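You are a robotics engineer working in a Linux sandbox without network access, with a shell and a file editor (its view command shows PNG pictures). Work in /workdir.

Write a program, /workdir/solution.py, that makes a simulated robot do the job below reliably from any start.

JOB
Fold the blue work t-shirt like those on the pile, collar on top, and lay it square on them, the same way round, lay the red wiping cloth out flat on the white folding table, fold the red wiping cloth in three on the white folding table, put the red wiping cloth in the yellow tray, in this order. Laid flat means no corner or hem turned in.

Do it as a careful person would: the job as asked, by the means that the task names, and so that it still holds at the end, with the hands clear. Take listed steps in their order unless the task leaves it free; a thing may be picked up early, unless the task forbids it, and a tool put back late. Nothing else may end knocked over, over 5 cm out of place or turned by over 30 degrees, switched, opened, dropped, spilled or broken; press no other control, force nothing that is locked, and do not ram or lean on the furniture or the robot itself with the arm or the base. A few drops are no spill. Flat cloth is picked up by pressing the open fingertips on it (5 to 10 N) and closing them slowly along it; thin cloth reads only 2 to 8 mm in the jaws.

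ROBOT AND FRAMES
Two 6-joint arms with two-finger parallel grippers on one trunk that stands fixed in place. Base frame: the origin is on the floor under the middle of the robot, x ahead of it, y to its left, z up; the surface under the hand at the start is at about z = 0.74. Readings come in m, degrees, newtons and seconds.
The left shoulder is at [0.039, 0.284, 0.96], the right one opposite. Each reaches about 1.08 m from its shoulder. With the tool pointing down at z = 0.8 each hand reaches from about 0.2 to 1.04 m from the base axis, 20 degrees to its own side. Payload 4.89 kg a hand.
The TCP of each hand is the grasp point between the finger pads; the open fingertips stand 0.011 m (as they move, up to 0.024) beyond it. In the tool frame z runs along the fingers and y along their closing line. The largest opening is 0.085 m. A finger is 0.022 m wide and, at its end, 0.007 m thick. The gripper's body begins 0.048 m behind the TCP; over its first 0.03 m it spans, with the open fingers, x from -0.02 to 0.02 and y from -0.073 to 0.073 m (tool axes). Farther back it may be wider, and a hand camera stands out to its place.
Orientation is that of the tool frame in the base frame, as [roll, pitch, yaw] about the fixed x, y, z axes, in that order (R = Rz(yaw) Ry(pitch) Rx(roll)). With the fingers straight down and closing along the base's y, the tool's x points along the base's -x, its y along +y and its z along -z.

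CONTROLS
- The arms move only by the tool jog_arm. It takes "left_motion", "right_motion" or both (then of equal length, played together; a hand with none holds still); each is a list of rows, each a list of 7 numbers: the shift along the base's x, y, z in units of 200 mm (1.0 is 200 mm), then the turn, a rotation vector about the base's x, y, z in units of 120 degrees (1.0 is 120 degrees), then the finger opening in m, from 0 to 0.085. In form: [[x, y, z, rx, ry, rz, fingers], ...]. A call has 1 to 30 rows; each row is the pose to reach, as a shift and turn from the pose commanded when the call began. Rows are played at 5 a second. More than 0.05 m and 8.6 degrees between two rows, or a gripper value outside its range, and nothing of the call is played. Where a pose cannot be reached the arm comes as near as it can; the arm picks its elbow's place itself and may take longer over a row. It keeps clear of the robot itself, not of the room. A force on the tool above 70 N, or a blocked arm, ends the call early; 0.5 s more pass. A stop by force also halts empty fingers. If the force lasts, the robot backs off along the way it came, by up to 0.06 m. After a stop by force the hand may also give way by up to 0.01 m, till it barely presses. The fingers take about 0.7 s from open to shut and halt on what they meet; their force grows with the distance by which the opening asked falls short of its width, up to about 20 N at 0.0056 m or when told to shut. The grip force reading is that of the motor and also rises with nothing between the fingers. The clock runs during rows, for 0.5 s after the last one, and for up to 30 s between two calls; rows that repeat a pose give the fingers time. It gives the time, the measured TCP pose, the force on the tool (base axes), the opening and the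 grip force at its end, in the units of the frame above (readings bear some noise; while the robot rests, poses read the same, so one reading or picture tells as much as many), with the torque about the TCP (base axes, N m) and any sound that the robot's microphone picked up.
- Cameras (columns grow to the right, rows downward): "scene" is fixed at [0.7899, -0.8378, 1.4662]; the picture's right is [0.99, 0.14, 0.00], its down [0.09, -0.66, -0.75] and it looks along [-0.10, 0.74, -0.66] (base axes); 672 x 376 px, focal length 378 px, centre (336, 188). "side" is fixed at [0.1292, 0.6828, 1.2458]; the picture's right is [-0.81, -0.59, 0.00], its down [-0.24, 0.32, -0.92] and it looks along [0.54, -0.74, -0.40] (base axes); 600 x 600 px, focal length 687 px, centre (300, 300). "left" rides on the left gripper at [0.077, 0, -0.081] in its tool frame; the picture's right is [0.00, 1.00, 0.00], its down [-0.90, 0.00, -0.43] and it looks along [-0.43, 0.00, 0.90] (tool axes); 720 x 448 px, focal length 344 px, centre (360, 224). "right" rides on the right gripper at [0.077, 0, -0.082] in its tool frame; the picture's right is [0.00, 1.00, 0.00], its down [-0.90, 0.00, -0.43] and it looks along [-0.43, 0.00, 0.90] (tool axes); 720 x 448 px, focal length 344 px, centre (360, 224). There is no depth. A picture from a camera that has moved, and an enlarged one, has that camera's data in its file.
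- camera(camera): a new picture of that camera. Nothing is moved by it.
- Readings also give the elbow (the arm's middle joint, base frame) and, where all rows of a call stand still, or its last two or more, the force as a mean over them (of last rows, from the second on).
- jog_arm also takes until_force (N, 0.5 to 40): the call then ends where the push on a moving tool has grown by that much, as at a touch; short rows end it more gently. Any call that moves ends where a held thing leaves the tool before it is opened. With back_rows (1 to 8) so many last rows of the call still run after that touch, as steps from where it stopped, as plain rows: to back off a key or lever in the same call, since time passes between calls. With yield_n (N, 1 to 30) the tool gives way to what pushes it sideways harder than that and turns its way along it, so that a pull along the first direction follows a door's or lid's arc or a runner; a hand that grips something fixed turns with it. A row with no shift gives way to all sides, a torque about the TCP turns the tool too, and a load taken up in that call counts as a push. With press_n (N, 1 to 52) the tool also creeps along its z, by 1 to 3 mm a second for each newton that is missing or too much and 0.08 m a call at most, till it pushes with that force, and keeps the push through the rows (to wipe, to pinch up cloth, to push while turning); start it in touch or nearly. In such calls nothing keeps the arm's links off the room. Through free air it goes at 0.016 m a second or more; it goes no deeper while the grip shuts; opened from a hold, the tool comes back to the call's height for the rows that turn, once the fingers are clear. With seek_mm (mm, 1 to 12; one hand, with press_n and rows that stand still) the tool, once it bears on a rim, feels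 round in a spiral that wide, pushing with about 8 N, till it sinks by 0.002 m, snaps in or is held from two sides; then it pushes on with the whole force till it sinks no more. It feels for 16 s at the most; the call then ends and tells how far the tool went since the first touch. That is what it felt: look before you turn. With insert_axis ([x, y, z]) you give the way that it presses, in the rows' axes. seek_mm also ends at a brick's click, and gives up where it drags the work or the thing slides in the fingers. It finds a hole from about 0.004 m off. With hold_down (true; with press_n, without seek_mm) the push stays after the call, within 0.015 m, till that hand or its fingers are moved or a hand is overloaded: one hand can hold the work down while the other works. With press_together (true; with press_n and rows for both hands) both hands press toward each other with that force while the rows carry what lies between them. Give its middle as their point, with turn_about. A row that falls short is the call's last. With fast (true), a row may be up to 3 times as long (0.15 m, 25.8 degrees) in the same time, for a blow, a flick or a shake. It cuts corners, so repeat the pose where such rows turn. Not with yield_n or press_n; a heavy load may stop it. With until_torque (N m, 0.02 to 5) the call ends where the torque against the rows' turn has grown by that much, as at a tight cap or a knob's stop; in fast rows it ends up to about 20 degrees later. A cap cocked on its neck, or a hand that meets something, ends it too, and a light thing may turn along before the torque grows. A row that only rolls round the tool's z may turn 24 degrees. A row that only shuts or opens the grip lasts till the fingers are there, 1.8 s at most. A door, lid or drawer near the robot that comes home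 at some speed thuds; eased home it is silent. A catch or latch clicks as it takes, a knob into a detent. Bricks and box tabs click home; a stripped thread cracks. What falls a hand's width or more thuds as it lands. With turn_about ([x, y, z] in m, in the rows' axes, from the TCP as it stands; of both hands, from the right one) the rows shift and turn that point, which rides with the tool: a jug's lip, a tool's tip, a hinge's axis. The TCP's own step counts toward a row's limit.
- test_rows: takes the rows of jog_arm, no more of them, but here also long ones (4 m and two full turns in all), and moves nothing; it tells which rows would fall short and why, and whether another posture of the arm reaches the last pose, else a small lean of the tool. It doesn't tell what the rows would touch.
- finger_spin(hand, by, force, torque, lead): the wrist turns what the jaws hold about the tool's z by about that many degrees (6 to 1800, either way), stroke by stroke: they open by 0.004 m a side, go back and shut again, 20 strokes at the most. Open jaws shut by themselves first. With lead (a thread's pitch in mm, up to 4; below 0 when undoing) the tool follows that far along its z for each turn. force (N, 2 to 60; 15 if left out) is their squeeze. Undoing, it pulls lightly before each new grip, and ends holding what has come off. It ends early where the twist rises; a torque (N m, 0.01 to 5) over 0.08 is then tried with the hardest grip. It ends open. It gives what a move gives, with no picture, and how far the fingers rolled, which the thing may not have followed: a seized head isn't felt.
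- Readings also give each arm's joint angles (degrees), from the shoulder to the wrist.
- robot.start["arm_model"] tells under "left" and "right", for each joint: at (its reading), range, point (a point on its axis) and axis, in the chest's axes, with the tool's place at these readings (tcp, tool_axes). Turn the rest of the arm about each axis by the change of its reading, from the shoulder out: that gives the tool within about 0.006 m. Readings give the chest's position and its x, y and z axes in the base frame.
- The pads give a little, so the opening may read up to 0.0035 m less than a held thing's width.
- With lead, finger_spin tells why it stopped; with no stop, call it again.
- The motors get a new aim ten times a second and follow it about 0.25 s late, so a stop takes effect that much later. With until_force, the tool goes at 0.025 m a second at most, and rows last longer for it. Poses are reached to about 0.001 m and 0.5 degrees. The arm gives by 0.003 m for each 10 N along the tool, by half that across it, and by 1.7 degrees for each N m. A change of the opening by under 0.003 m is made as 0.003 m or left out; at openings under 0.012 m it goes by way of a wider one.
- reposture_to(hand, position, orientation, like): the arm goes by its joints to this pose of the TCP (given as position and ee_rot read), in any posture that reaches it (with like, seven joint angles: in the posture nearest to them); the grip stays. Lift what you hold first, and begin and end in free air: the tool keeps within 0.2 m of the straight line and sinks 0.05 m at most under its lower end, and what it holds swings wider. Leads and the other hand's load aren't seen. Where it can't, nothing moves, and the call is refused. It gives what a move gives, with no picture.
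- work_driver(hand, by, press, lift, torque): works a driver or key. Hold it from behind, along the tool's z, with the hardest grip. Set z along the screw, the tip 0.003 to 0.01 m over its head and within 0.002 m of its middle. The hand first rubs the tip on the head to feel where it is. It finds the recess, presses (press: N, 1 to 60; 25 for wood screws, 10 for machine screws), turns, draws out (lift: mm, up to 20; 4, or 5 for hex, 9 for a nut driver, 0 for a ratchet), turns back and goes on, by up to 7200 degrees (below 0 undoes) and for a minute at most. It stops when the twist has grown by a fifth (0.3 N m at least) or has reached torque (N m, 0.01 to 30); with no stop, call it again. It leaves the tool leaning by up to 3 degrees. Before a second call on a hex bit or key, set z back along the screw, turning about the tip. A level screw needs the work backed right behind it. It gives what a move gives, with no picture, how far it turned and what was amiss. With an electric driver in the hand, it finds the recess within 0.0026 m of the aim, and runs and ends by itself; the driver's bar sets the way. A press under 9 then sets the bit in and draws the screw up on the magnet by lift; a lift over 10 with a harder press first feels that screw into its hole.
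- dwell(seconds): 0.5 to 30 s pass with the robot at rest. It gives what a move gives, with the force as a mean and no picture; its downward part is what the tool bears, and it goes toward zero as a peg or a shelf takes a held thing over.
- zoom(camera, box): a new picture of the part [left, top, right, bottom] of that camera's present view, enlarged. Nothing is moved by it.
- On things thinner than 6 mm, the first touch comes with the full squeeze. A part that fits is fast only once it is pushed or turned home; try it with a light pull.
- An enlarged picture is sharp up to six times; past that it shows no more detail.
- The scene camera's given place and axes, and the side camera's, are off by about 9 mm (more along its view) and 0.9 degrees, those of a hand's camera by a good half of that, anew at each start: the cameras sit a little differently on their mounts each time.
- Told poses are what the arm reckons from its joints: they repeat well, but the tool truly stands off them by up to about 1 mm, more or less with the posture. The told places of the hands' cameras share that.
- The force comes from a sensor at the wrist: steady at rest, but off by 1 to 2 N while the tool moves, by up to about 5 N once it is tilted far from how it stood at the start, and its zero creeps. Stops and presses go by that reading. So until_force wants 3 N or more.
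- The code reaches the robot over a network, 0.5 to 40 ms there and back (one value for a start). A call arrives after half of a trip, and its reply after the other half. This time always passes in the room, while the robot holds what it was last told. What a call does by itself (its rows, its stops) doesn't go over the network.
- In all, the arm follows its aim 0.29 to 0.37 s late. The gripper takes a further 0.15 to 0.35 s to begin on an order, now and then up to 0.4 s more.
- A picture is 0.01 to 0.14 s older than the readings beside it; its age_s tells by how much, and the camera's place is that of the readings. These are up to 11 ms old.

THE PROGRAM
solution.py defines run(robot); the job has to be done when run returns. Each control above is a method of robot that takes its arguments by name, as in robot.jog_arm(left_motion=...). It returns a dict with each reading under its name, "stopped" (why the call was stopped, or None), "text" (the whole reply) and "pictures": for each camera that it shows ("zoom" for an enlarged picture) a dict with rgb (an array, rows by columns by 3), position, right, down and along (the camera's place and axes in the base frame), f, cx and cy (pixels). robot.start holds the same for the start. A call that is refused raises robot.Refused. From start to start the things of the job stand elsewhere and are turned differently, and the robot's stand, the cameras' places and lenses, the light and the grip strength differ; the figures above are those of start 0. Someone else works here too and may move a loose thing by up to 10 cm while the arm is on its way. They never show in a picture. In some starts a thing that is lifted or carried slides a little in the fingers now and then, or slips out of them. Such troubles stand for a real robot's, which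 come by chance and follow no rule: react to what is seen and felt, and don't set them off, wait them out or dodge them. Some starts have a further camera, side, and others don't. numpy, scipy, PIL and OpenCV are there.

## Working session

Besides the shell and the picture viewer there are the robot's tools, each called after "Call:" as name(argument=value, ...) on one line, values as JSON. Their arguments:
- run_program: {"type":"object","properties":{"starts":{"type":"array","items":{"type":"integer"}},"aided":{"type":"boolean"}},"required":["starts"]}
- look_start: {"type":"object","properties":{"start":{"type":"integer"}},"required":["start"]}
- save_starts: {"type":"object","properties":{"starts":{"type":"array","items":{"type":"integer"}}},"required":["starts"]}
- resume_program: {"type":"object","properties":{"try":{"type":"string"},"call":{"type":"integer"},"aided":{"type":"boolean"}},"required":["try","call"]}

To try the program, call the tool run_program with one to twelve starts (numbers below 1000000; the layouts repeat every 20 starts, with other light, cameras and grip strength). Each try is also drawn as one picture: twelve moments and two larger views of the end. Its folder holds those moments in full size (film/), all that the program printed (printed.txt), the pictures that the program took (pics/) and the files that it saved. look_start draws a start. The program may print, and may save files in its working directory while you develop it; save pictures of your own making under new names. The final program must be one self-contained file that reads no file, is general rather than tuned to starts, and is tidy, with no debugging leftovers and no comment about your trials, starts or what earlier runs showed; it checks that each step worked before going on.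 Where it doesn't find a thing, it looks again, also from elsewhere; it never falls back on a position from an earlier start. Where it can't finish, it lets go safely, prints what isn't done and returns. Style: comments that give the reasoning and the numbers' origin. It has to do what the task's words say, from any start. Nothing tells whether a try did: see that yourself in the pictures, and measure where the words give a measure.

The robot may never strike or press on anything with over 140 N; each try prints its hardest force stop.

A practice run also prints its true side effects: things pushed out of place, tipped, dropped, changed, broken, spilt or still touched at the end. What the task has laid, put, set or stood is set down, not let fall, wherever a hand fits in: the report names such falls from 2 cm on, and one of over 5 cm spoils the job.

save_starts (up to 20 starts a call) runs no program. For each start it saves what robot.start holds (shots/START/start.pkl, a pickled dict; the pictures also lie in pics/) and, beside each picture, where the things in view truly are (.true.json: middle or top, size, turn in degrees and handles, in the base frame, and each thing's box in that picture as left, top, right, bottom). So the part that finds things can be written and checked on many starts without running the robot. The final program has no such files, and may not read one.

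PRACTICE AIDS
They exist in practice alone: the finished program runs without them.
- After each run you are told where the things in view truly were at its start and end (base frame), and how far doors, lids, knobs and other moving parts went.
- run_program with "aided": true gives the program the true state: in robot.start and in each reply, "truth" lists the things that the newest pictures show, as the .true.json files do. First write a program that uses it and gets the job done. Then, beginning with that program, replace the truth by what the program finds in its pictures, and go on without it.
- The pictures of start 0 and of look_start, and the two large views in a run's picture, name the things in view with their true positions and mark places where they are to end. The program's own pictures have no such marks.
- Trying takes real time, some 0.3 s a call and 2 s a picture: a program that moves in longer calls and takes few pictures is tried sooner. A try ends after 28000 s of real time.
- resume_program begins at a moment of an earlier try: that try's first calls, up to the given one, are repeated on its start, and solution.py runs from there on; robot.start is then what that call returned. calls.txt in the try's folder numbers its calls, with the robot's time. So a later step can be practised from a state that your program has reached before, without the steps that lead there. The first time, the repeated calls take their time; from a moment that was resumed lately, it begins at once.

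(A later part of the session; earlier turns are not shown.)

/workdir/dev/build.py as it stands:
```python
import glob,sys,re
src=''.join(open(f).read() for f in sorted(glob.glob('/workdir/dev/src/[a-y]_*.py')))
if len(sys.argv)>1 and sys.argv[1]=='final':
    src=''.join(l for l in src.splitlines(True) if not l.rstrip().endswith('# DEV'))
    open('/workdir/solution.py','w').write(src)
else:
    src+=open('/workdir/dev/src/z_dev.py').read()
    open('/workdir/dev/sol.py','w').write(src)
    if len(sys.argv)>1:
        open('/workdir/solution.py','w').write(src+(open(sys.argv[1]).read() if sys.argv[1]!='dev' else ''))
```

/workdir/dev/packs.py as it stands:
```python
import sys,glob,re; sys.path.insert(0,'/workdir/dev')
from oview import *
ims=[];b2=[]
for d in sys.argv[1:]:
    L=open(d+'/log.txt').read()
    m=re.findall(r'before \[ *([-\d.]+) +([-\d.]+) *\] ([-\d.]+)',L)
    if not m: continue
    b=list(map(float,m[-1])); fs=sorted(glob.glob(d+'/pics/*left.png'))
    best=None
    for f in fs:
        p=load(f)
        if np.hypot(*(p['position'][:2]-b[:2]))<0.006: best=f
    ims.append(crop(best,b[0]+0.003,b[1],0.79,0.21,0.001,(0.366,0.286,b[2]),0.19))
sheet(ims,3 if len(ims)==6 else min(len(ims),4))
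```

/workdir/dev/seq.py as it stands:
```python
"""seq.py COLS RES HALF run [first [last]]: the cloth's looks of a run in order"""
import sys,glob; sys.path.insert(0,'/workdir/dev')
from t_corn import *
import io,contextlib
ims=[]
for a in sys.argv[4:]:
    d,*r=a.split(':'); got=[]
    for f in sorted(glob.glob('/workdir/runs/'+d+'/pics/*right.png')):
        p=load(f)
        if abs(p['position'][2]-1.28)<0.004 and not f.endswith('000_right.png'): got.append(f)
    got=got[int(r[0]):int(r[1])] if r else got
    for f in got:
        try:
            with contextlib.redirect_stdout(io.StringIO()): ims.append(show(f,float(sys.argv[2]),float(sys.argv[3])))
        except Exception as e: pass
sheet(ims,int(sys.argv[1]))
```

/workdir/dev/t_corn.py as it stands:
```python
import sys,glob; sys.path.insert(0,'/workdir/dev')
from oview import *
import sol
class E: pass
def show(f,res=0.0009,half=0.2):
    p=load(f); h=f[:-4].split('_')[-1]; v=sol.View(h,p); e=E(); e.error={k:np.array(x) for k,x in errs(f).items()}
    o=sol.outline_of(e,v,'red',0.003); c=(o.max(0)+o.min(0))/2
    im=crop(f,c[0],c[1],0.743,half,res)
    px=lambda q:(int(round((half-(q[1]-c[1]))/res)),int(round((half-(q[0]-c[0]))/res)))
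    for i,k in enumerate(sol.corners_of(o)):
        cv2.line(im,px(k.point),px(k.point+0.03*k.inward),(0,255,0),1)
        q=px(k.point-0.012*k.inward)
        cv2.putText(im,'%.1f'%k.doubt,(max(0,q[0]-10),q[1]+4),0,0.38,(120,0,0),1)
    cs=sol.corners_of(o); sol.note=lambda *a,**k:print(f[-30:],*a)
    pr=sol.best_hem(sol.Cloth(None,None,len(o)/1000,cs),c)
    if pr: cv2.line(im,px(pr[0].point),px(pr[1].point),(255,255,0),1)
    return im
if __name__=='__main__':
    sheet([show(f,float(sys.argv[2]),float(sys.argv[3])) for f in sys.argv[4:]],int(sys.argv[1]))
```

```bash
cd /workdir; python3 dev/cl.py runs/080_start*; python3 dev/build.py; grep "^square" runs/080_*/log.txt | awk '{printf "%s ", $2}'; echo; python3 dev/meas.py runs/080_start*; python3 dev/packs.py runs/080_start*
```

```text
start200 244 L-16 587 S 732c2.4(16) S 741c1.5(15) S 745c1.8(13) L+18 754c1.3(7) S 755c1.7(7) 283f98 283f98 g6/8 g6/7 266f95
start201 248 L-17 543 S 557 S 595 S 659 L+15 637 S 635 S 635 S 668 L-17 710 S 722 S 757c1.4(6) R5 756c1.9(7) !empty! 722
start202 242 345 365 L-15 453 L-14 449 <hang> 307 L-26 348 L-22 317 L+17 323 <hang> 232f65 L+14 225f59 244 L+22 170 L-18 353 L+15 696 S 709 S 708 S 710 R2 705
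start203 245 430 L-14 756c1.8(9) S 758c2.1(9) R-7 760c2.1(8) 290f97 291f97 g9/8 g6/8 275f96
start204 243 334 L+22 417 L-21 748c1.8(10) S 749c1.8(10) R87 745c2.0(14) 257f96 257f96 g4/4 g3/4 229f93
start205 242 384 L+23 748c1.5(9) S 752c1.7(9) R86 754c1.7(12) R5 754c1.5(9) 280f96 280f96 g7/7 g6/4 256f89
start206 238 314 L+15 370 L-19 752c2.1(10) S 753c2.0(11) R90 749c1.7(8) R16 754c2.0(8) R6 755c1.8(12) 285f97 284f97 g7/10 g6/6 259f92
start207 240 407 L+23 460 L-20 745c1.4(6) S 749c1.2(10) R79 749c1.5(9) 284f96 283f96 g7/19 g6/7 255f93
start208 239 315 L+21 409 L-21 682 S 754c2.0(7) R-84 756c1.5(4) R-6 756c1.4(7) 285f96 284f96 g8/9 g7/7 266f96
start209 246 L-19 707 S 743c1.2(13) S 743c1.9(13) S 750c1.6(11) R-11 748c1.6(12) 285f97 286f96 g6/8 g5/8 272f95
start210 244 474 L-15 767c0.9(5) S 767c0.9(6) R-4 770c1.2(7) 294f97 293f97 g8/10 g7/6 263f92
start211 244 L-17 517 S 648 S 655 S 653 L+16 622 S 657 S 660 S 657 L+16 601 S 660 S 660 S 658 <flip> L+16 500 S 502 S 505 L-16 642 S 651 S 653 S 655 L+15 653 S 657 S 657 S 661 L-16 592 S 652 S 654 S 655 <turn> R84 654 L+20 712 S 746c1.6(8) R-88 745c1.6(8) R-8 746c1.7(8) 270f94 270f94 g3/7 g3/7 255f93
0.02 0.013 0.021 0.016 0.029 0.016 0.016 0.014 0.019 0.015 0.018 0.016 
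080_start200  strip [284 282 285 280 290] gaps 0.0076 0.0079 | L 134 138 149 154 144 R 140 142 148 153 153 u -183 178
080_start201  strip [295 284 282 276 280] gaps 0.0068 0.0068 | L 137 135 140 140 139 R 137 138 139 142 142 u -182 184
080_start202  strip [298 292 290 282 286] gaps 0.0076 0.0076 | L 143 145 151 154 144 R 137 141 152 154 153 u -184 175
080_start203  strip [294 286 278 276 288] gaps 0.0068 0.0076 | L 138 138 140 148 142 R 138 138 142 147 147 u -186 174
080_start204  strip [296 284 280 272 288] gaps 0.0073 0.0075 | L 137 136 138 145 147 R 132 136 152 159 159 u -182 188
080_start205  strip [294 288 282 274 272] gaps 0.0076 0.0073 | L 135 138 142 143 142 R 132 139 145 153 154 u -181 177
080_start206  strip [290 282 278 276 286] gaps 0.0068 0.0068 | L 136 135 146 147 144 R 138 136 144 149 152 u -182 185
080_start207  strip [294 282 274 268 280] gaps 0.0063 0.0073 | L 130 135 141 148 147 R 134 132 136 139 141 u -184 178
080_start208  strip [292 278 272 270 282] gaps 0.0074 0.0070 | L 131 135 136 137 136 R 130 130 142 158 155 u -185 176
080_start209  strip [292 276 270 266 280] gaps 0.0065 0.0072 | L 127 133 130 132 134 R 134 137 141 144 145 u -185 179
080_start210  strip [298 282 276 282 286] gaps 0.0080 0.0068 | L 138 136 139 146 147 R 137 141 148 150 149 u -185 181
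080_start211  strip [292 282 280 274 282] gaps 0.0062 0.0074 | L 135 137 149 148 147 R 133 138 145 147 150 u -184 181
```

View /workdir/dev/m.png

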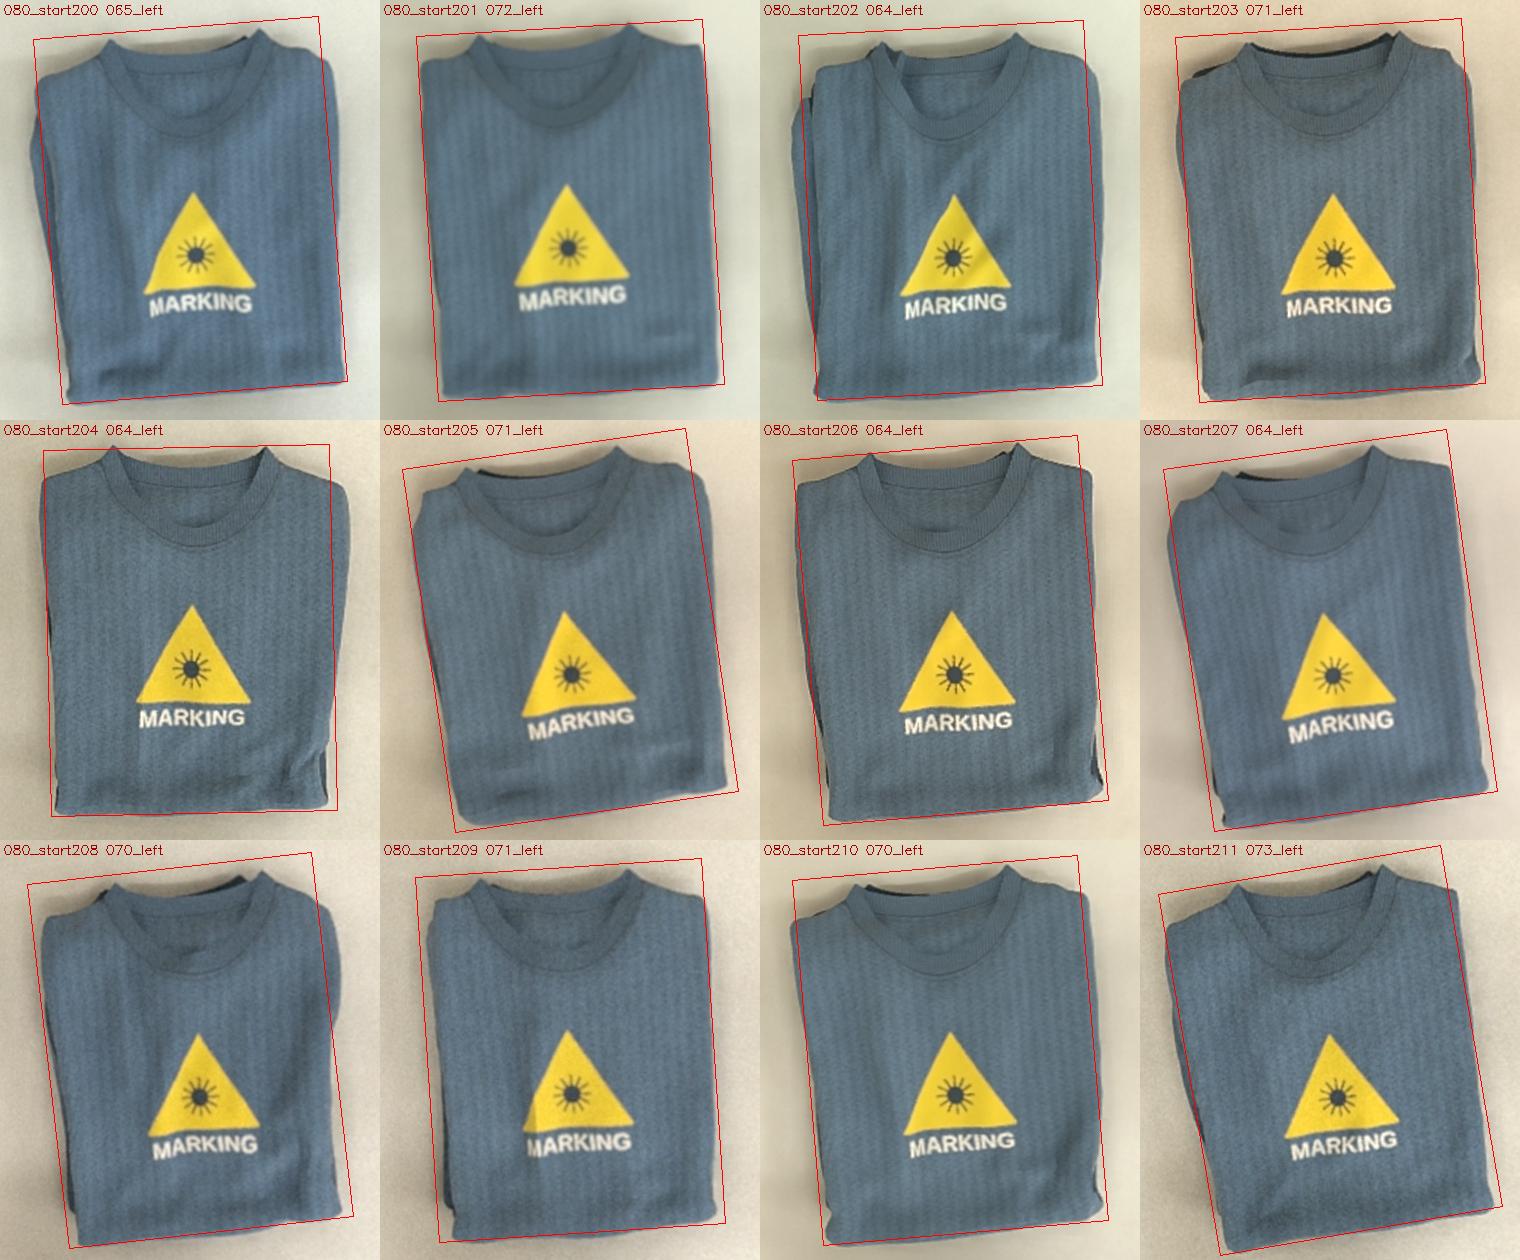

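```bash
cd /workdir; grep -n "force\|stopped\|^pairs\|^apart\|^remedy" runs/080_start202/log.txt | grep -v until_force | cut -c1-330 | head -40; python3 dev/seq.py 6 0.0015 0.195 080_start202:1:99 >/dev/null
```

```text
67:pairs
93:apart 0.155 body -1.
101:pairs 5.8/5.5
107:apart 0.149 body -1.
115:remedy hang
131:apart 0.261 body -1.
139:pairs 9.1/4.6
145:apart 0.228 body -1.
153:pairs 8.6/5.8
159:apart 0.175 body 1.
167:remedy hang
183:apart 0.146 body 1.
191:pairs
206:apart 0.227 body 1.
214:pairs 8.0/3.8
217:443.7 real  19 rows  3 l [0.336 0.076 0.749] err 0.005 F [-0.1, 1.1, 5.4] gap 0.0023 r [ 0.34  -0.09   0.743] err 0.002 F [-2.0, -1.2, 4.5] gap 0.0039 {'press_n': 7, 'insert_axis': [0, 0, -1]} stopped in row 3 (right hand): the force on the tool passed its limit at 70 N (the readings are from after the stop); the commanded p
220:apart 0.18 body -1.
228:pairs 7.0/2.9
234:apart 0.156 body 1.
```

View /workdir/dev/m.png

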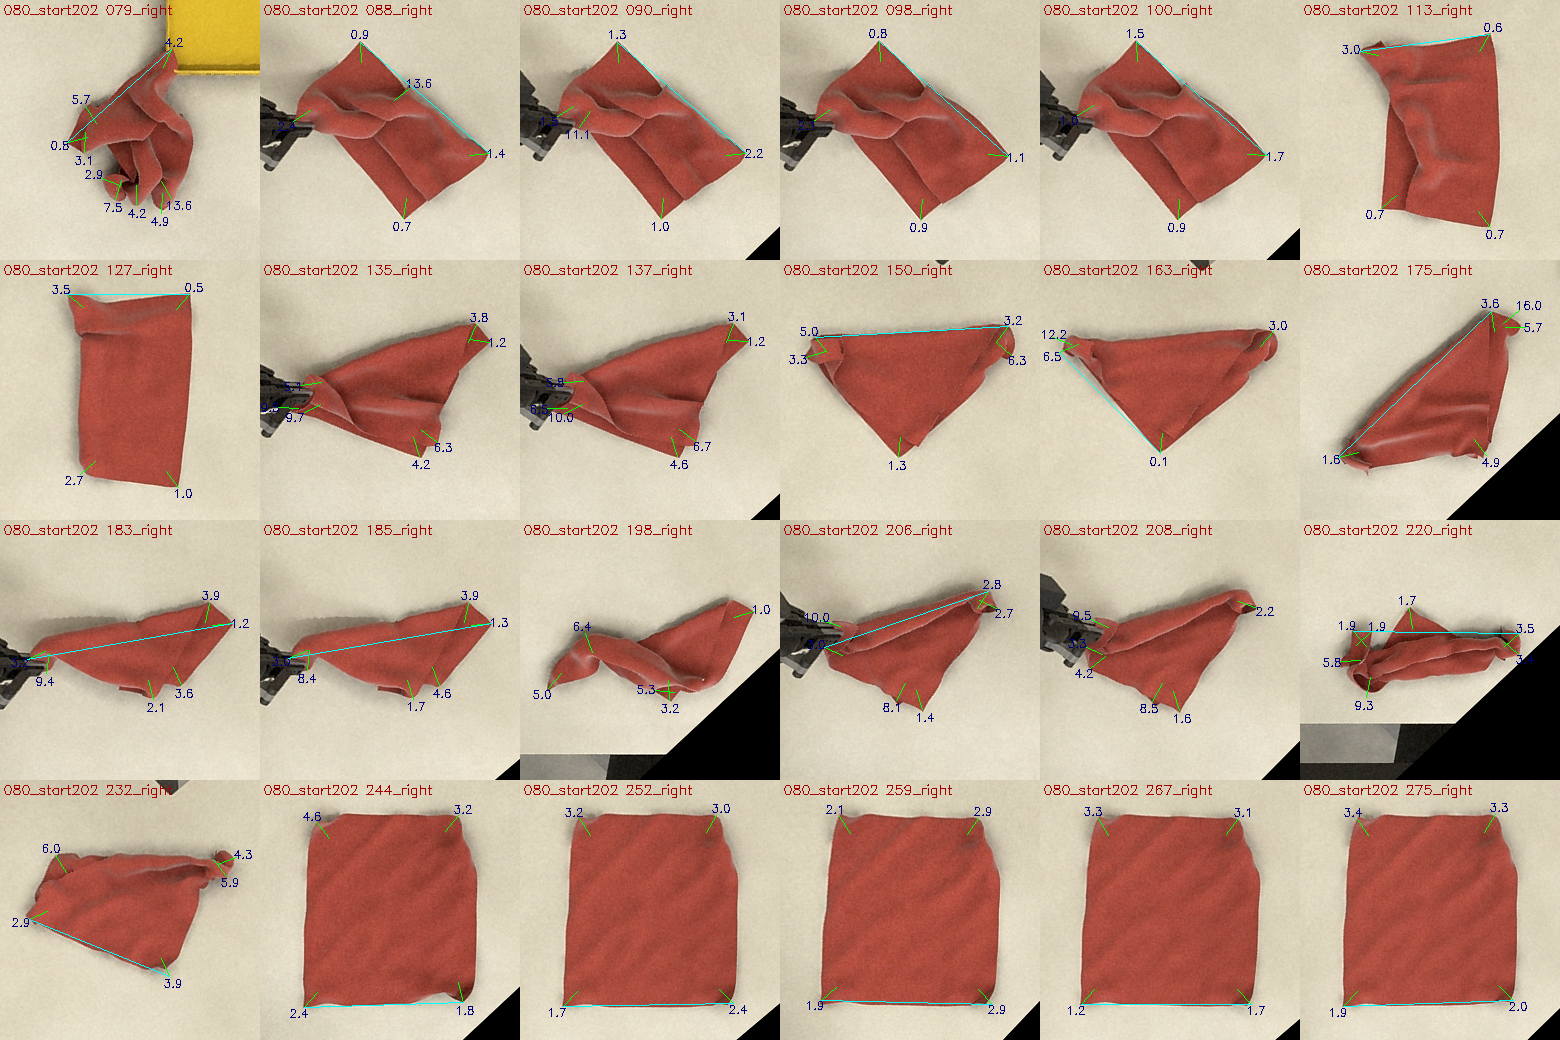

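```bash
cd /workdir; ls runs/080_start202/pics | sed -n 150,175p | tr '\n' ' '; echo; cat runs/080_start202/pics/090_right.json | head -c 900; echo; sed -n 64,93p runs/080_start202/log.txt | cut -c1-230; cat dev/oview.py | head -24
```

```text
{"position": [0.4995, 0.0031, 1.2813], "right": [-0.6939, 0.72, -0.0003], "down": [0.6972, 0.672, 0.2497], "along": [0.18, 0.173, -0.9684], "f": 343.5, "cx": 360.0, "cy": 224.0, "age_s": 0.105}
tray [ 0.754 -0.345] 0. 0.346 0.188
134.7 real   3 rows  7 r [ 0.528 -0.191  1.156] err 0.001 F [-0.1, -0.2, 0.5] gap 0.0849   
cloth [ 0.483 -0.227] area 0.0242 box 36.25 0.189 0.2 fill 0.639 shade 0 corners 0.8 2.9 3.1 4.2 4.9
pairs
137.0 real   3 rows  7 r [ 0.5   -0.443  0.99 ] err 0.000 F [-0.1, 0.5, 1.0] gap 0.0849   
141.6 real   5 rows 20 l [ 0.49  -0.141  0.771] err 0.001 F [0.4, 0.3, 0.4] gap 0.0600   
142.7 real   4 rows  2 l [ 0.492 -0.141  0.741] err 0.001 F [0.1, -0.4, 0.9] gap 0.0600   
149.5 real  29 rows  3 l [ 0.492 -0.142  0.743] err 0.002 F [0.0, 0.2, 5.7] gap 0.0037 {'press_n': 7, 'insert_axis': [0, 0, -1]}  
152.6 real  10 rows 12 l [0.55  0.149 0.777] err 0.003 F [0.8, 0.8, 1.8] gap 0.0037   
155.7 real   9 rows 12 r [ 0.582 -0.027  1.157] err 0.000 F [0.1, 0.1, 0.4] gap 0.0849   
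   TRUTH red wipin centre [0.542, 0.05, 0.758] own_corners [[0.408, 0.021, 0.741], [0.509, -0.107, 0.741], [0.679, 0.087, 0.741], [0.543, 0.17, 0.752]] corners [[0.408, 0.021, 0.741], [0.509, -0.107, 0.741], [0.679, 0.087, 0.741],
   TRUTH folded bl centre [0.43, 0.548, 0.769] yaw -86.0
   TRUTH folded bl centre [0.435, 0.553, 0.75] yaw -89.0
157.0 real   4 rows  3 r [0.54  0.041 1.163] err 0.001 F [0.2, -0.4, 0.6] gap 0.0849   
cloth [0.542 0.042] area 0.0345 box -43.75 0.156 0.265 fill 0.833 shade 0 corners 1.0 1.3 1.5 2.2 11.1
160.0 real   8 rows 10 r [0.452 0.019 0.773] err 0.001 F [-0.9, -0.3, 0.6] gap 0.0600   
161.0 real   3 rows  2 r [0.453 0.019 0.744] err 0.000 F [-0.5, 0.0, 1.7] gap 0.0605   
163.5 real   7 rows  3 r [0.454 0.02  0.746] err 0.002 F [0.7, -1.6, 6.9] gap 0.0000 {'press_n': 7, 'insert_axis': [0, 0, -1]}  
167.2 real   9 rows  7 r [0.453 0.019 0.843] err 0.003 F [-0.4, -0.3, 0.1] gap 0.0600   
169.6 real   6 rows  9 r [ 0.582 -0.027  1.157] err 0.000 F [-0.5, 0.4, 0.5] gap 0.0851   
   TRUTH red wipin centre [0.541, 0.053, 0.757] own_corners [[0.407, 0.026, 0.741], [0.505, -0.107, 0.742], [0.679, 0.089, 0.741], [0.543, 0.17, 0.752]] corners [[0.407, 0.026, 0.741], [0.505, -0.107, 0.742], [0.679, 0.089, 0.741]
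171.0 real   4 rows  3 r [0.539 0.041 1.162] err 0.001 F [0.5, 0.1, 0.8] gap 0.0851   
   TRUTH red wipin centre [0.541, 0.053, 0.757] own_corners [[0.407, 0.026, 0.741], [0.505, -0.107, 0.742], [0.679, 0.089, 0.741], [0.543, 0.17, 0.752]] corners [[0.407, 0.026, 0.741], [0.505, -0.107, 0.742], [0.679, 0.089, 0.741]
cloth [0.545 0.041] area 0.0365 box 43.25 0.261 0.166 fill 0.843 shade 0 corners 0.9 1.0 1.5 1.7
174.9 real  10 rows 15 r [0.635 0.09  0.773] err 0.001 F [0.2, 0.1, 0.9] gap 0.0591   
176.0 real   3 rows  2 r [0.634 0.091 0.745] err 0.001 F [0.0, 0.1, 1.1] gap 0.0591   
183.4 real  21 rows  3 r [0.634 0.091 0.744] err 0.000 F [-1.0, 0.0, 6.9] gap 0.0028 {'press_n': 7, 'insert_axis': [0, 0, -1]}  
186.5 real  11 rows 12 l [0.38  0.079 1.049] err 0.001 F [0.5, -0.2, -0.6] gap 0.0037 r [ 0.379 -0.062  1.046] err 0.004 F [0.1, 0.0, 0.1] gap 0.0021   
188.0 real   4 rows 30 l [0.38  0.089 1.049] err 0.108 F [0.0, -0.3, 0.0] gap 0.0037 r [ 0.38  -0.072  1.047] err 0.108 F [-0.1, 0.6, 0.4] gap 0.0021 {'until_force': 3} stopped in row 5 (right hand): the force on the tool changed 
apart 0.155 body -1.
"""oview.py z half res cols file:cx:cy ...   calibrated ortho crops"""
import sys,re,os; sys.path.insert(0,'/workdir/dev')
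from ortho import load
import numpy as np,cv2
from scipy.spatial.transform import Rotation
def errs(f):
    d=os.path.dirname(os.path.dirname(f))
    try: return eval([l for l in open(d+'/log.txt') if l.startswith('errors')][-1][7:])
    except Exception: return {'left':[0]*6,'right':[0]*6}
def crop(f,cx,cy,z,half,res,box=None,hy=None):
    p=load(f); e=np.array(errs(f).get(f[:-4].split('_')[-1],[0]*6))
    A=np.array([p['right'],p['down'],p['along']]); pos=p['position']+e[:3]@A; A=Rotation.from_rotvec(e[3:]).as_matrix()@A
    hy=hy or half
    X,Y=np.meshgrid(np.arange(cx+half,cx-half+1e-9,-res),np.arange(cy+hy,cy-hy+1e-9,-res),indexing='ij')
    D=(np.dstack([X,Y,np.full_like(X,z)])-pos)@A.T
    u=p['cx']-.5+p['f']*D[...,0]/D[...,2]; v=p['cy']-.5+p['f']*D[...,1]/D[...,2]
    im=cv2.remap(p['rgb'],u.astype('f4'),v.astype('f4'),cv2.INTER_CUBIC)[...,::-1]
    im=np.clip(im*(225/np.percentile(im,97)),0,255); im=(255*(im/255.)**0.85).astype(np.uint8).copy()
    if box:
        L,W,yaw=box; c,s=np.cos(np.radians(yaw)),np.sin(np.radians(yaw))
        pts=[((hy-(a*L/2*s+b*W/2*c))/res,(half-(a*L/2*c-b*W/2*s))/res) for a,b in((1,1),(1,-1),(-1,-1),(-1,1))]
        cv2.polylines(im,[np.round(pts).astype(np.int32)],True,(0,0,255),1)
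    cv2.putText(im,f.split('/')[-3]+' '+os.path.basename(f)[:-4],(3,14),0,0.45,(0,0,160),1)
    return im
```

```bash
cd /workdir/dev; wc -l src/*.py; cat build.py; cat src/a_motion.py
```

```text
  226 src/a_motion.py
  236 src/b_sight.py
  284 src/c_shirt.py
  370 src/d_cloth.py
  156 src/e_tray.py
   31 src/f_run.py
   56 src/z_dev.py
 1359 total
import glob,sys,re
src=''.join(open(f).read() for f in sorted(glob.glob('/workdir/dev/src/[a-y]_*.py')))
if len(sys.argv)>1 and sys.argv[1]=='final':
    src=''.join(l for l in src.splitlines(True) if not l.rstrip().endswith('# DEV'))
    open('/workdir/solution.py','w').write(src)
else:
    src+=open('/workdir/dev/src/z_dev.py').read()
    open('/workdir/dev/sol.py','w').write(src)
    if len(sys.argv)>1:
        open('/workdir/solution.py','w').write(src+(open(sys.argv[1]).read() if sys.argv[1]!='dev' else ''))
from collections import namedtuple
from contextlib import suppress
from itertools import combinations, cycle, product, takewhile

import cv2
import numpy as np
from scipy import ndimage
from scipy.optimize import least_squares
from scipy.spatial.transform import Rotation

HANDS = ("left", "right")
SIDES = {"left": 1, "right": -1}
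TABLE = 0.74        # height of the table top, from the robot's description
OPEN = 0.085        # the largest finger opening
FINGER = 0.007      # a finger's thickness at its end
SHOULDERS = {"left": np.array([0.06, 0.42]), "right": np.array([0.06, -0.42])}   # the arms' upright axes
UP = np.array([0.0, 0.0, 1.0])

STEPS = FOLD_SHIRT, LAY_FLAT, FOLD_CLOTH, INTO_TRAY = (
    "fold the t-shirt and lay it square on the pile", "lay the wiping cloth out flat",
    "fold the wiping cloth in three", "put the wiping cloth in the tray")


class Unfinished(Exception):
    """A step of the job can't be done."""


class Interrupted(Exception):
    """A move ended early: by force, out of reach, or because the cloth left the fingers."""


# ---------------------------------------------------------------------------- geometry

def heading(degrees):
    return np.array([np.cos(np.radians(degrees)), np.sin(np.radians(degrees))])


def bearing(vector):
    return np.degrees(np.arctan2(vector[1], vector[0]))


def wrapped(degrees):
    return (degrees + 180) % 360 - 180


def at(xy, height):
    """The point that lies `height` above the table at xy."""
    return np.array([xy[0], xy[1], TABLE + height])


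class Frame:
    """Level axes laid on a thing: u runs along `yaw`, v to the left of it."""

    def __init__(self, origin, yaw):
        self.origin, self.yaw = np.array(origin[:2], float), yaw
        self.u, self.v = heading(yaw), heading(yaw + 90)

    def place(self, u, v):
        return self.origin + u * self.u + v * self.v

    def local(self, points):
        return (points - self.origin) @ self.u, (points - self.origin) @ self.v


def tool(yaw=0.0, lean=0.0, roll=0.0):
    """Fingers down, closing across the heading `yaw`, the hand camera behind them.

    `lean` swings the fingertips along that heading, `roll` to its left.
    """
    return Rotation.from_euler("ZXY", [yaw, roll, 180 - lean], degrees=True)


def wrist_yaw(hand, turn):
    """The tool's heading, counted from the middle of what the last joint allows over the table."""
    _, _, sine, cosine = (turn * tool().inv()).as_quat()
    return wrapped(2 * bearing((cosine, sine)) + 25 * SIDES[hand])


def swing_between(hand, start, goal):
    """The rotation vector from one turn to another: the long way round where the last joint would run out."""
    swing = (goal * start.inv()).as_rotvec(degrees=True)
    if abs(wrist_yaw(hand, goal) - wrist_yaw(hand, start)) > 180:
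        swing *= 1 - 360 / np.linalg.norm(swing)
    return swing


# ---------------------------------------------------------------------------- moving

TIP = 0.0245        # the shut fingertips stand this far beyond the TCP
ROW_STEP = 0.045    # with the TCP's swing about the tips, under the 0.05 m that a row may take
ROW_TURN = 8.3      # under the 8.6 degrees that a row may take

# A hand's pose by the place of its shut fingertips. None keeps what the hand has.
Pose = namedtuple("Pose", "tip turn gap", defaults=(None, None, None))


def touching(point, turn, gap):
    """The pose in which the lowest edge of fingers opened by `gap` is at `point`."""
    # The fingers swing on links: wide open they end 0.011 m beyond the TCP.
    shorter = TIP - np.interp(gap, [0, 0.02, 0.05, 0.07, OPEN], [TIP, 0.0238, 0.0205, 0.016, 0.011])
    across, _, along = turn.as_matrix().T
    # A leaning finger, 0.022 m wide, meets the table with a corner.
    return Pose(point + shorter * along + 0.011 * abs(across[2]) * UP, turn, gap)


def from_above(grip):
    """The way down to just over a grip."""
    return [grip._replace(tip=grip.tip - 0.15 * grip.turn.apply(UP)), grip._replace(tip=grip.tip + 0.03 * UP)]


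class Arms:
    """Both arms, moved through lists of poses in the base frame."""

    def __init__(self, robot):
        self.robot = robot
        self.reading = robot.start
        self.asked = {hand: 0.0 if robot.start[hand + "_gripper_force"] > 10 else min(self.gap(hand), OPEN)
                      for hand in HANDS}

    def turn(self, hand):
        return Rotation.from_euler("xyz", self.reading[hand + "_ee_rot"], degrees=True)

    def tip(self, hand):
        return self.reading[hand + "_position"] + TIP * self.turn(hand).apply(UP)

    def gap(self, hand):
        return self.reading[hand + "_finger_gap"]

    def pose(self, hand):
        return Pose(self.tip(hand), self.turn(hand), self.asked[hand])

    def _rows(self, ways, step):
        """Cuts the hands' ways into rows; the hands pass their n-th poses together."""
        now = {hand: self.pose(hand) for hand in ways}
        rows = {hand: [now[hand]] for hand in ways}
        for poses in zip(*ways.values()):
            goal = {hand: Pose(*(old if new is None else new for old, new in zip(now[hand], pose)))
                    for hand, pose in zip(ways, poses)}
            swing = {hand: swing_between(hand, now[hand].turn, goal[hand].turn) for hand in ways}
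            count = max(max(np.linalg.norm(goal[hand].tip - now[hand].tip) / step,
                            np.linalg.norm(swing[hand]) / ROW_TURN, 1) for hand in ways)
            for hand in ways:
                a, b = now[hand], goal[hand]
                rows[hand] += [Pose(a.tip + k * (b.tip - a.tip),
                                    Rotation.from_rotvec(k * swing[hand], degrees=True) * a.turn,
                                    a.gap + k * (b.gap - a.gap))
                               for k in np.linspace(0, 1, int(np.ceil(count)) + 1)[1:]]
            now = goal
        return rows

    @staticmethod
    def _encode(start, pose):
        shift = pose.tip - start.tip - TIP * (pose.turn.apply(UP) - start.turn.apply(UP))
        swing = (pose.turn * start.turn.inv()).as_rotvec(degrees=True)
        return [*map(float, shift / 0.2), *map(float, swing / 120), float(np.clip(pose.gap, 0, OPEN))]

    def move(self, step=ROW_STEP, feel=None, **ways):
        """Moves the named hands, each to a pose or through a list of poses.

        `feel` holds jog_arm's force options; such a move may end anywhere on its way.
        Any other move that doesn't arrive raises Interrupted.
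        """
        ways = {hand: way if isinstance(way, list) else [way] for hand, way in ways.items()}
        longest = max(map(len, ways.values()))
        rows = self._rows({hand: way + [Pose()] * (longest - len(way)) for hand, way in ways.items()}, step)
        while len(next(iter(rows.values()))) > 1:
            # A call takes 30 rows, and its turns are told from its start, so they stay under half a circle.
            count = min(len(list(takewhile(lambda pose: (pose.turn * poses[0].turn.inv()).magnitude() < 2.9, poses[:31])))
                        for poses in rows.values())
            part = {hand: poses[:count] for hand, poses in rows.items()}
            rows = {hand: poses[count - 1:] for hand, poses in rows.items()}
            motions = {hand + "_motion": [self._encode(poses[0], pose) for pose in poses[1:]]
                       for hand, poses in part.items()}
            self.reading = self.robot.jog_arm(**motions, **(feel or {}))
            self.asked.update({hand: poses[-1].gap for hand, poses in part.items()})
            trace(self, part, feel)  # DEV
            stopped = self.reading["stopped"]
            if stopped and "left the tool" in stopped and all(self.asked[hand] > 0 for hand in part):
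                # Cloth that only lay against open fingers has come away from them: go on from here.
                passed = np.argmin(np.sum([[np.linalg.norm(self.tip(hand) - pose.tip) for pose in poses[1:]]
                                           for hand, poses in part.items()], axis=0))
                return self.move(step, feel, **{hand: part[hand][1 + passed:] + rows[hand][1:] for hand in part})
            if stopped and feel and "left the tool" not in stopped:
                return
            if stopped:
                raise Interrupted(stopped)
            if not feel and any(np.linalg.norm(self.tip(hand) - poses[-1].tip) > 0.02 for hand, poses in part.items()):
                raise Interrupted("a pose was out of reach")

    def follow(self, *stations, **options):
        """Moves both hands through stations, each of which gives a pose for either hand."""
        self.move(**{hand: [poses[hand] for poses in stations] for hand in HANDS}, **options)

    def holds(self, hand):
        """Empty fingers read under 1 mm; pinched cloth reads 2 to 8 mm."""
        return self.asked[hand] == 0 and self.gap(hand) > 0.0012

    def pinch(self, closing=None, **poses):
        """From `poses` just over flat cloth: presses the open fingertips on it and shuts them along it.

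        `closing` may give each hand's own list of poses for that. Raises Interrupted if a hand stays empty.
        """
        self.move(step=0.025, **poses)
        closing = closing or {hand: [Pose(gap=pose.gap * share) for share in (1, 0.5, 0)]
                              for hand, pose in poses.items()}
        self.move(feel=dict(press_n=7, insert_axis=[0, 0, -1]), **closing)   # the middle of 5 to 10 N
        if not all(self.holds(hand) for hand in poses):
            raise Interrupted("a pinch stayed empty")

    def pinch_from_above(self, closing=None, **poses):
        """Comes down along the fingers and pinches."""
        self.move(**{hand: from_above(pose) for hand, pose in poses.items()})
        self.pinch(closing, **poses)

    def let_go(self):
        """Sets down what the hands hold, wherever they are, and raises them clear."""
        def try_move(force, ways):
            # A slip may be told of once more in the next call, which it ends.
            for _ in range(3 if ways else 0):
                with suppress(Interrupted):
                    return self.move(feel=dict(until_force=force), **ways)

        try_move(6, {hand: Pose(at(self.tip(hand), 0.015)) for hand in HANDS if self.holds(hand)})
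        try_move(40, {hand: [Pose(gap=max(self.asked[hand], 0.04))] * 4 for hand in HANDS})
        try_move(40, {hand: Pose(self.tip(hand) + np.r_[0.04 * heading(bearing(SHOULDERS[hand] - self.tip(hand)[:2])),
                                                       max(0, TABLE + 0.12 - self.tip(hand)[2])]) for hand in HANDS})
```

```bash
cd /workdir/dev; cat src/b_sight.py
```

```text
# ---------------------------------------------------------------------------- seeing

# Pictures are projected on a map of level cells that covers all that the arms can reach.
CELL = 0.002
MAP_X, MAP_Y = np.meshgrid(np.arange(0.1, 1.2, CELL), np.arange(-0.85, 0.95, CELL), indexing="ij")
MAP = np.dstack([MAP_X, MAP_Y])
CAMERA = np.array([0.077, 0.0, -0.081 - TIP])   # a hand camera's place from the fingertips, tool axes

Box = namedtuple("Box", "frame length width")   # a rectangle about its middle; length runs along u


def disc(radius):
    size = 2 * int(round(radius / CELL)) + 1
    return cv2.getStructuringElement(cv2.MORPH_ELLIPSE, (size, size))


def grown(mask, by):
    return cv2.dilate(mask.astype(np.uint8), disc(by)) > 0


def opened(mask, radius):
    """The mask without its parts that are narrower than twice the radius."""
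    return cv2.morphologyEx(mask.astype(np.uint8), cv2.MORPH_OPEN, disc(radius)) > 0


def area(mask):
    return np.count_nonzero(mask) * CELL ** 2


def patches(mask, least):
    """The mask's connected parts of at least the area `least`, the largest first."""
    labels, _ = ndimage.label(mask)
    sizes = np.bincount(labels.ravel())[1:] * CELL ** 2
    return [labels == k + 1 for k in np.argsort(-sizes) if sizes[k] >= least]


def cell_of(points):
    """Row and column on the map of points on the table."""
    cells = np.round((np.asarray(points)[..., :2] - MAP[0, 0]) / CELL).astype(int)
    return np.clip(cells[..., 0], 0, MAP.shape[0] - 1), np.clip(cells[..., 1], 0, MAP.shape[1] - 1)


class View:
    """One picture of a hand camera, sorted into colours."""

    def __init__(self, hand, picture):
        self.hand, self.picture = hand, picture
        image = cv2.GaussianBlur(picture["rgb"].astype(np.float32), (0, 0), 0.8) + 6   # 6: quiets dark grain
        light = image.mean(axis=2)
        pale = image.max(axis=2) < 1.45 * image.min(axis=2)
        # The white table is the brightest pale thing in view. Colour ratios against it don't depend
        # on exposure, cast or shade; each limit lies about halfway between the thing and the table.
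        white = np.median(image[pale & (light >= np.percentile(light[pale], 75))], axis=0)
        red, green, blue = np.log(image / white).transpose(2, 0, 1)
        self.light = light / white.mean()
        self.colour = {"blue": blue - red > 0.22,
                       "red": (red - green > 0.33) & (green - blue < 0.4 * (red - green)),
                       "yellow": (green - blue > 0.65) & (red - green < 0.35)}
        # The hand's own fingers are dark and rise from the picture's lower edge, by a third of it.
        fingers = (self.light < 0.6) & ~np.any(list(self.colour.values()), axis=0)
        fingers[:int(0.6 * len(fingers))] = False
        fingers = cv2.morphologyEx(fingers.astype(np.uint8), cv2.MORPH_OPEN, np.ones((9, 9), np.uint8))
        self.clear = cv2.dilate(fingers, np.ones((15, 15), np.uint8)) == 0

    def camera(self, error):
        """The camera's true place and axes, given the error (shift, turn) of its mount."""
        axes = np.array([self.picture[name] for name in ("right", "down", "along")])
        return self.picture["position"] + error[:3] @ axes, Rotation.from_rotvec(error[3:]).as_matrix() @ axes

    def pixels(self, points, error):
        place, axes = self.camera(error)
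        seen = (points - place) @ axes.T
        centre = np.array([self.picture["cx"], self.picture["cy"]]) - 0.5
        return centre + self.picture["f"] * seen[..., :2] / np.maximum(seen[..., 2:], 1e-3)

    def points(self, pixels, height, error):
        place, axes = self.camera(error)
        centre = np.array([self.picture["cx"], self.picture["cy"]]) - 0.5
        rays = np.c_[(pixels - centre) / self.picture["f"], np.ones(len(pixels))] @ axes
        return place + rays * (TABLE + height - place[2]) / np.minimum(rays[:, 2:], -1e-3)


class Eyes:
    """Takes pictures with the hand cameras and lays them on the map."""

    def __init__(self, arms):
        self.arms = arms
        self.error = {hand: np.zeros(6) for hand in HANDS}

    @staticmethod
    def viewpoint(xy, height, yaw, lean=-10):
        """The pose with the camera `height` over xy.

        The camera looks 25 degrees ahead of the fingers and the part of its picture that they leave
        free is centred 15 degrees back, so at a lean of -10 that part lies right below it.
        """
        turn = tool(yaw, lean)
        return Pose(at(xy, height) - turn.apply(CAMERA), turn, OPEN)

    @classmethod
    def toward(cls, hand, xy, height):
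        """A viewpoint on xy from the hand's own side: above it, or as near to that as the arm easily gets."""
        way = xy - SHOULDERS[hand]
        back = max(0, np.linalg.norm(way) - 0.61)
        return cls.viewpoint(xy - back * heading(bearing(way)), height, bearing(way),
                             np.degrees(np.arctan2(back, height)) - 17)

    def shoot(self, hand):
        reply = self.arms.robot.camera(camera=hand)
        tell(reply)  # DEV
        return View(hand, reply["pictures"][hand])

    def look(self, **poses):
        # The repeated pose lets the arm settle: a picture is older than the readings beside it.
        self.arms.move(**{hand: [pose, pose] for hand, pose in poses.items()})
        return [self.shoot(hand) for hand in poses]

    def project(self, view, images, height):
        """The images, which belong to the view, as they lie on the map at this height; 0 outside it."""
        cells = np.dstack([MAP, np.full(MAP.shape[:2], TABLE + height)])
        pixels = view.pixels(cells, self.error[view.hand]).astype(np.float32)
        return [cv2.remap(image.astype(np.float32), pixels, None, cv2.INTER_LINEAR) for image in images]

    def chart(self, views, colour, height):
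        """Where most of the views that see a cell show this colour, and which cells any of them sees."""
        votes, seen = sum(np.array(self.project(view, [view.colour[colour] & view.clear, view.clear], height))
                          for view in views)
        return (votes > seen / 2) & (seen > 0.5), seen > 0.5

    def find(self, colour, near, height, name):
        """The largest patch of a colour, seen whole by the right hand's camera, and that view.

        It looks at `near` first, then closer at a patch that is cut off, else over the rest of the table.
        """
        elsewhere = [np.array(xy) for xy in ((0.55, -0.3), (0.85, -0.35), (0.8, 0.05), (0.5, 0.1), (0.55, -0.55))]
        for _ in range(8):
            view, = self.look(right=self.toward("right", near, 0.54))
            mask, seen = self.chart([view], colour, height)
            # Leads, labels and the prints on the shirts are thinner or smaller than this.
            bodies = patches(opened(ndimage.binary_fill_holes(mask), 0.01), 0.008)
            if bodies:
                patch = next(part for part in patches(ndimage.binary_fill_holes(mask), 0) if part[bodies[0]].any())
                middle = MAP[patch].mean(axis=0)
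                if seen[grown(patch, 0.006)].all() or np.linalg.norm(middle - near) < 0.03:
                    return patch, view
                near = middle
            elif elsewhere:
                near = elsewhere.pop(0)
        raise Unfinished(name + " can't be seen")

    def calibrate(self, views, flat):
        """Finds the mounts' errors that make the views agree on the blue outlines inside `flat`."""
        fields, outlines = [], []
        for view in views:
            blue = view.colour["blue"]
            field = ndimage.distance_transform_edt(blue) - ndimage.distance_transform_edt(~blue)
            fields.append(ndimage.gaussian_filter(field - 0.5 * np.sign(field), 1))
            inner = ndimage.binary_erosion(view.clear, iterations=6)
            pixels = np.argwhere((field == 1) & inner)[::6, ::-1].astype(float)
            outlines.append(pixels[flat[cell_of(view.points(pixels, 0.002, np.zeros(6)))]])

        def sample(image, pixels):
            return ndimage.map_coordinates(image, pixels.T[::-1], order=1)

        def carried(i, j, pixels, errors):
            error = dict(zip(HANDS, errors.reshape(2, 6)))
            return views[j].pixels(views[i].points(pixels, 0.002, error[views[i].hand]), error[views[j].hand])

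        def misfit(errors, pairs):
            gaps = [sample(fields[j], carried(i, j, pixels, errors)) - sample(fields[i], pixels)
                    for i, j, pixels in pairs]
            # The mounts are said to be off by about 5 mm and 0.5 degrees.
            return np.concatenate(gaps + [errors / np.tile([0.005] * 3 + [0.009] * 3, 2)])

        errors = np.zeros(12)
        for leeway in (20, 5):   # pixels: first what the given mounts allow, then only close matches
            pairs = []
            for i, j in np.argwhere(~np.eye(len(views), dtype=bool)):
                there = carried(i, j, outlines[i], errors)
                inner = ndimage.binary_erosion(views[j].clear, iterations=leeway)
                match = (sample(inner.astype(float), there) > 0.99) & (abs(sample(fields[j], there)) < leeway)
                pairs.append((i, j, outlines[i][match]))
            errors = least_squares(misfit, errors, args=(pairs,), loss="soft_l1", f_scale=leeway / 8,
                                   x_scale=0.005, max_nfev=20).x
        self.error = dict(zip(HANDS, errors.reshape(2, 6)))


def fit_box(mask, yaw=0.0, spread=20):
    """The smallest rectangle round the mask that is turned by at most `spread` from `yaw`."""
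    points = MAP[mask & ~ndimage.binary_erosion(mask)]
    boxes = []
    for angle in yaw + np.arange(-spread, spread + 0.1, 0.25):
        frame = Frame((0, 0), angle)
        (u0, u1), (v0, v1) = (np.percentile(along, [2, 98]) for along in frame.local(points))
        boxes.append(Box(Frame(frame.place((u0 + u1) / 2, (v0 + v1) / 2), angle), u1 - u0 + CELL, v1 - v0 + CELL))
    return min(boxes, key=lambda box: box.length * box.width)


def garments(eyes, views, height):
    """The blue garments on the map with their prints filled in, and the middles of their yellow prints."""
    blue, _ = eyes.chart(views, "blue", height)
    yellow, _ = eyes.chart(views, "yellow", height)
    whole = opened(ndimage.binary_fill_holes(blue), 0.004)
    prints = [MAP[patch].mean(axis=0) for patch in patches(ndimage.binary_fill_holes(yellow & whole), 0.001)]
    return whole, prints


def mirrored(mask, frame):
    """The mask mirrored about the frame's u axis."""
    u, v = frame.local(MAP)
    return mask[cell_of(frame.origin + u[..., None] * frame.u - v[..., None] * frame.v)]


def find_flat_shirt(eyes, views):
    """The spread shirt's footprint and a frame on its middle line, with u toward the collar.

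    The pile may touch the shirt, so the shirt is taken as what is symmetric about its own print.
    """
    whole, prints = garments(eyes, views, 0.002)
    depth = ndimage.distance_transform_edt(whole) * CELL
    # A print on the pile is at most half the pile's width from its edge, the spread shirt's much more.
    prints = [middle for middle in prints if depth[cell_of(middle)] > 0.17]
    if not prints:
        return None
    middle = max(prints, key=lambda point: depth[cell_of(point)])
    points = MAP[whole][::17]

    def symmetry(frame):
        u, v = frame.local(points)
        return whole[cell_of(frame.origin + np.outer(u, frame.u) - np.outer(v, frame.v))].sum()

    frame = max((Frame(middle, yaw) for yaw in np.arange(-45, 45, 0.25)), key=symmetry)
    shirt = patches(opened(whole & grown(mirrored(whole, frame), 0.006), 0.01), 0.2)
    return (shirt[0], frame) if shirt else None
```

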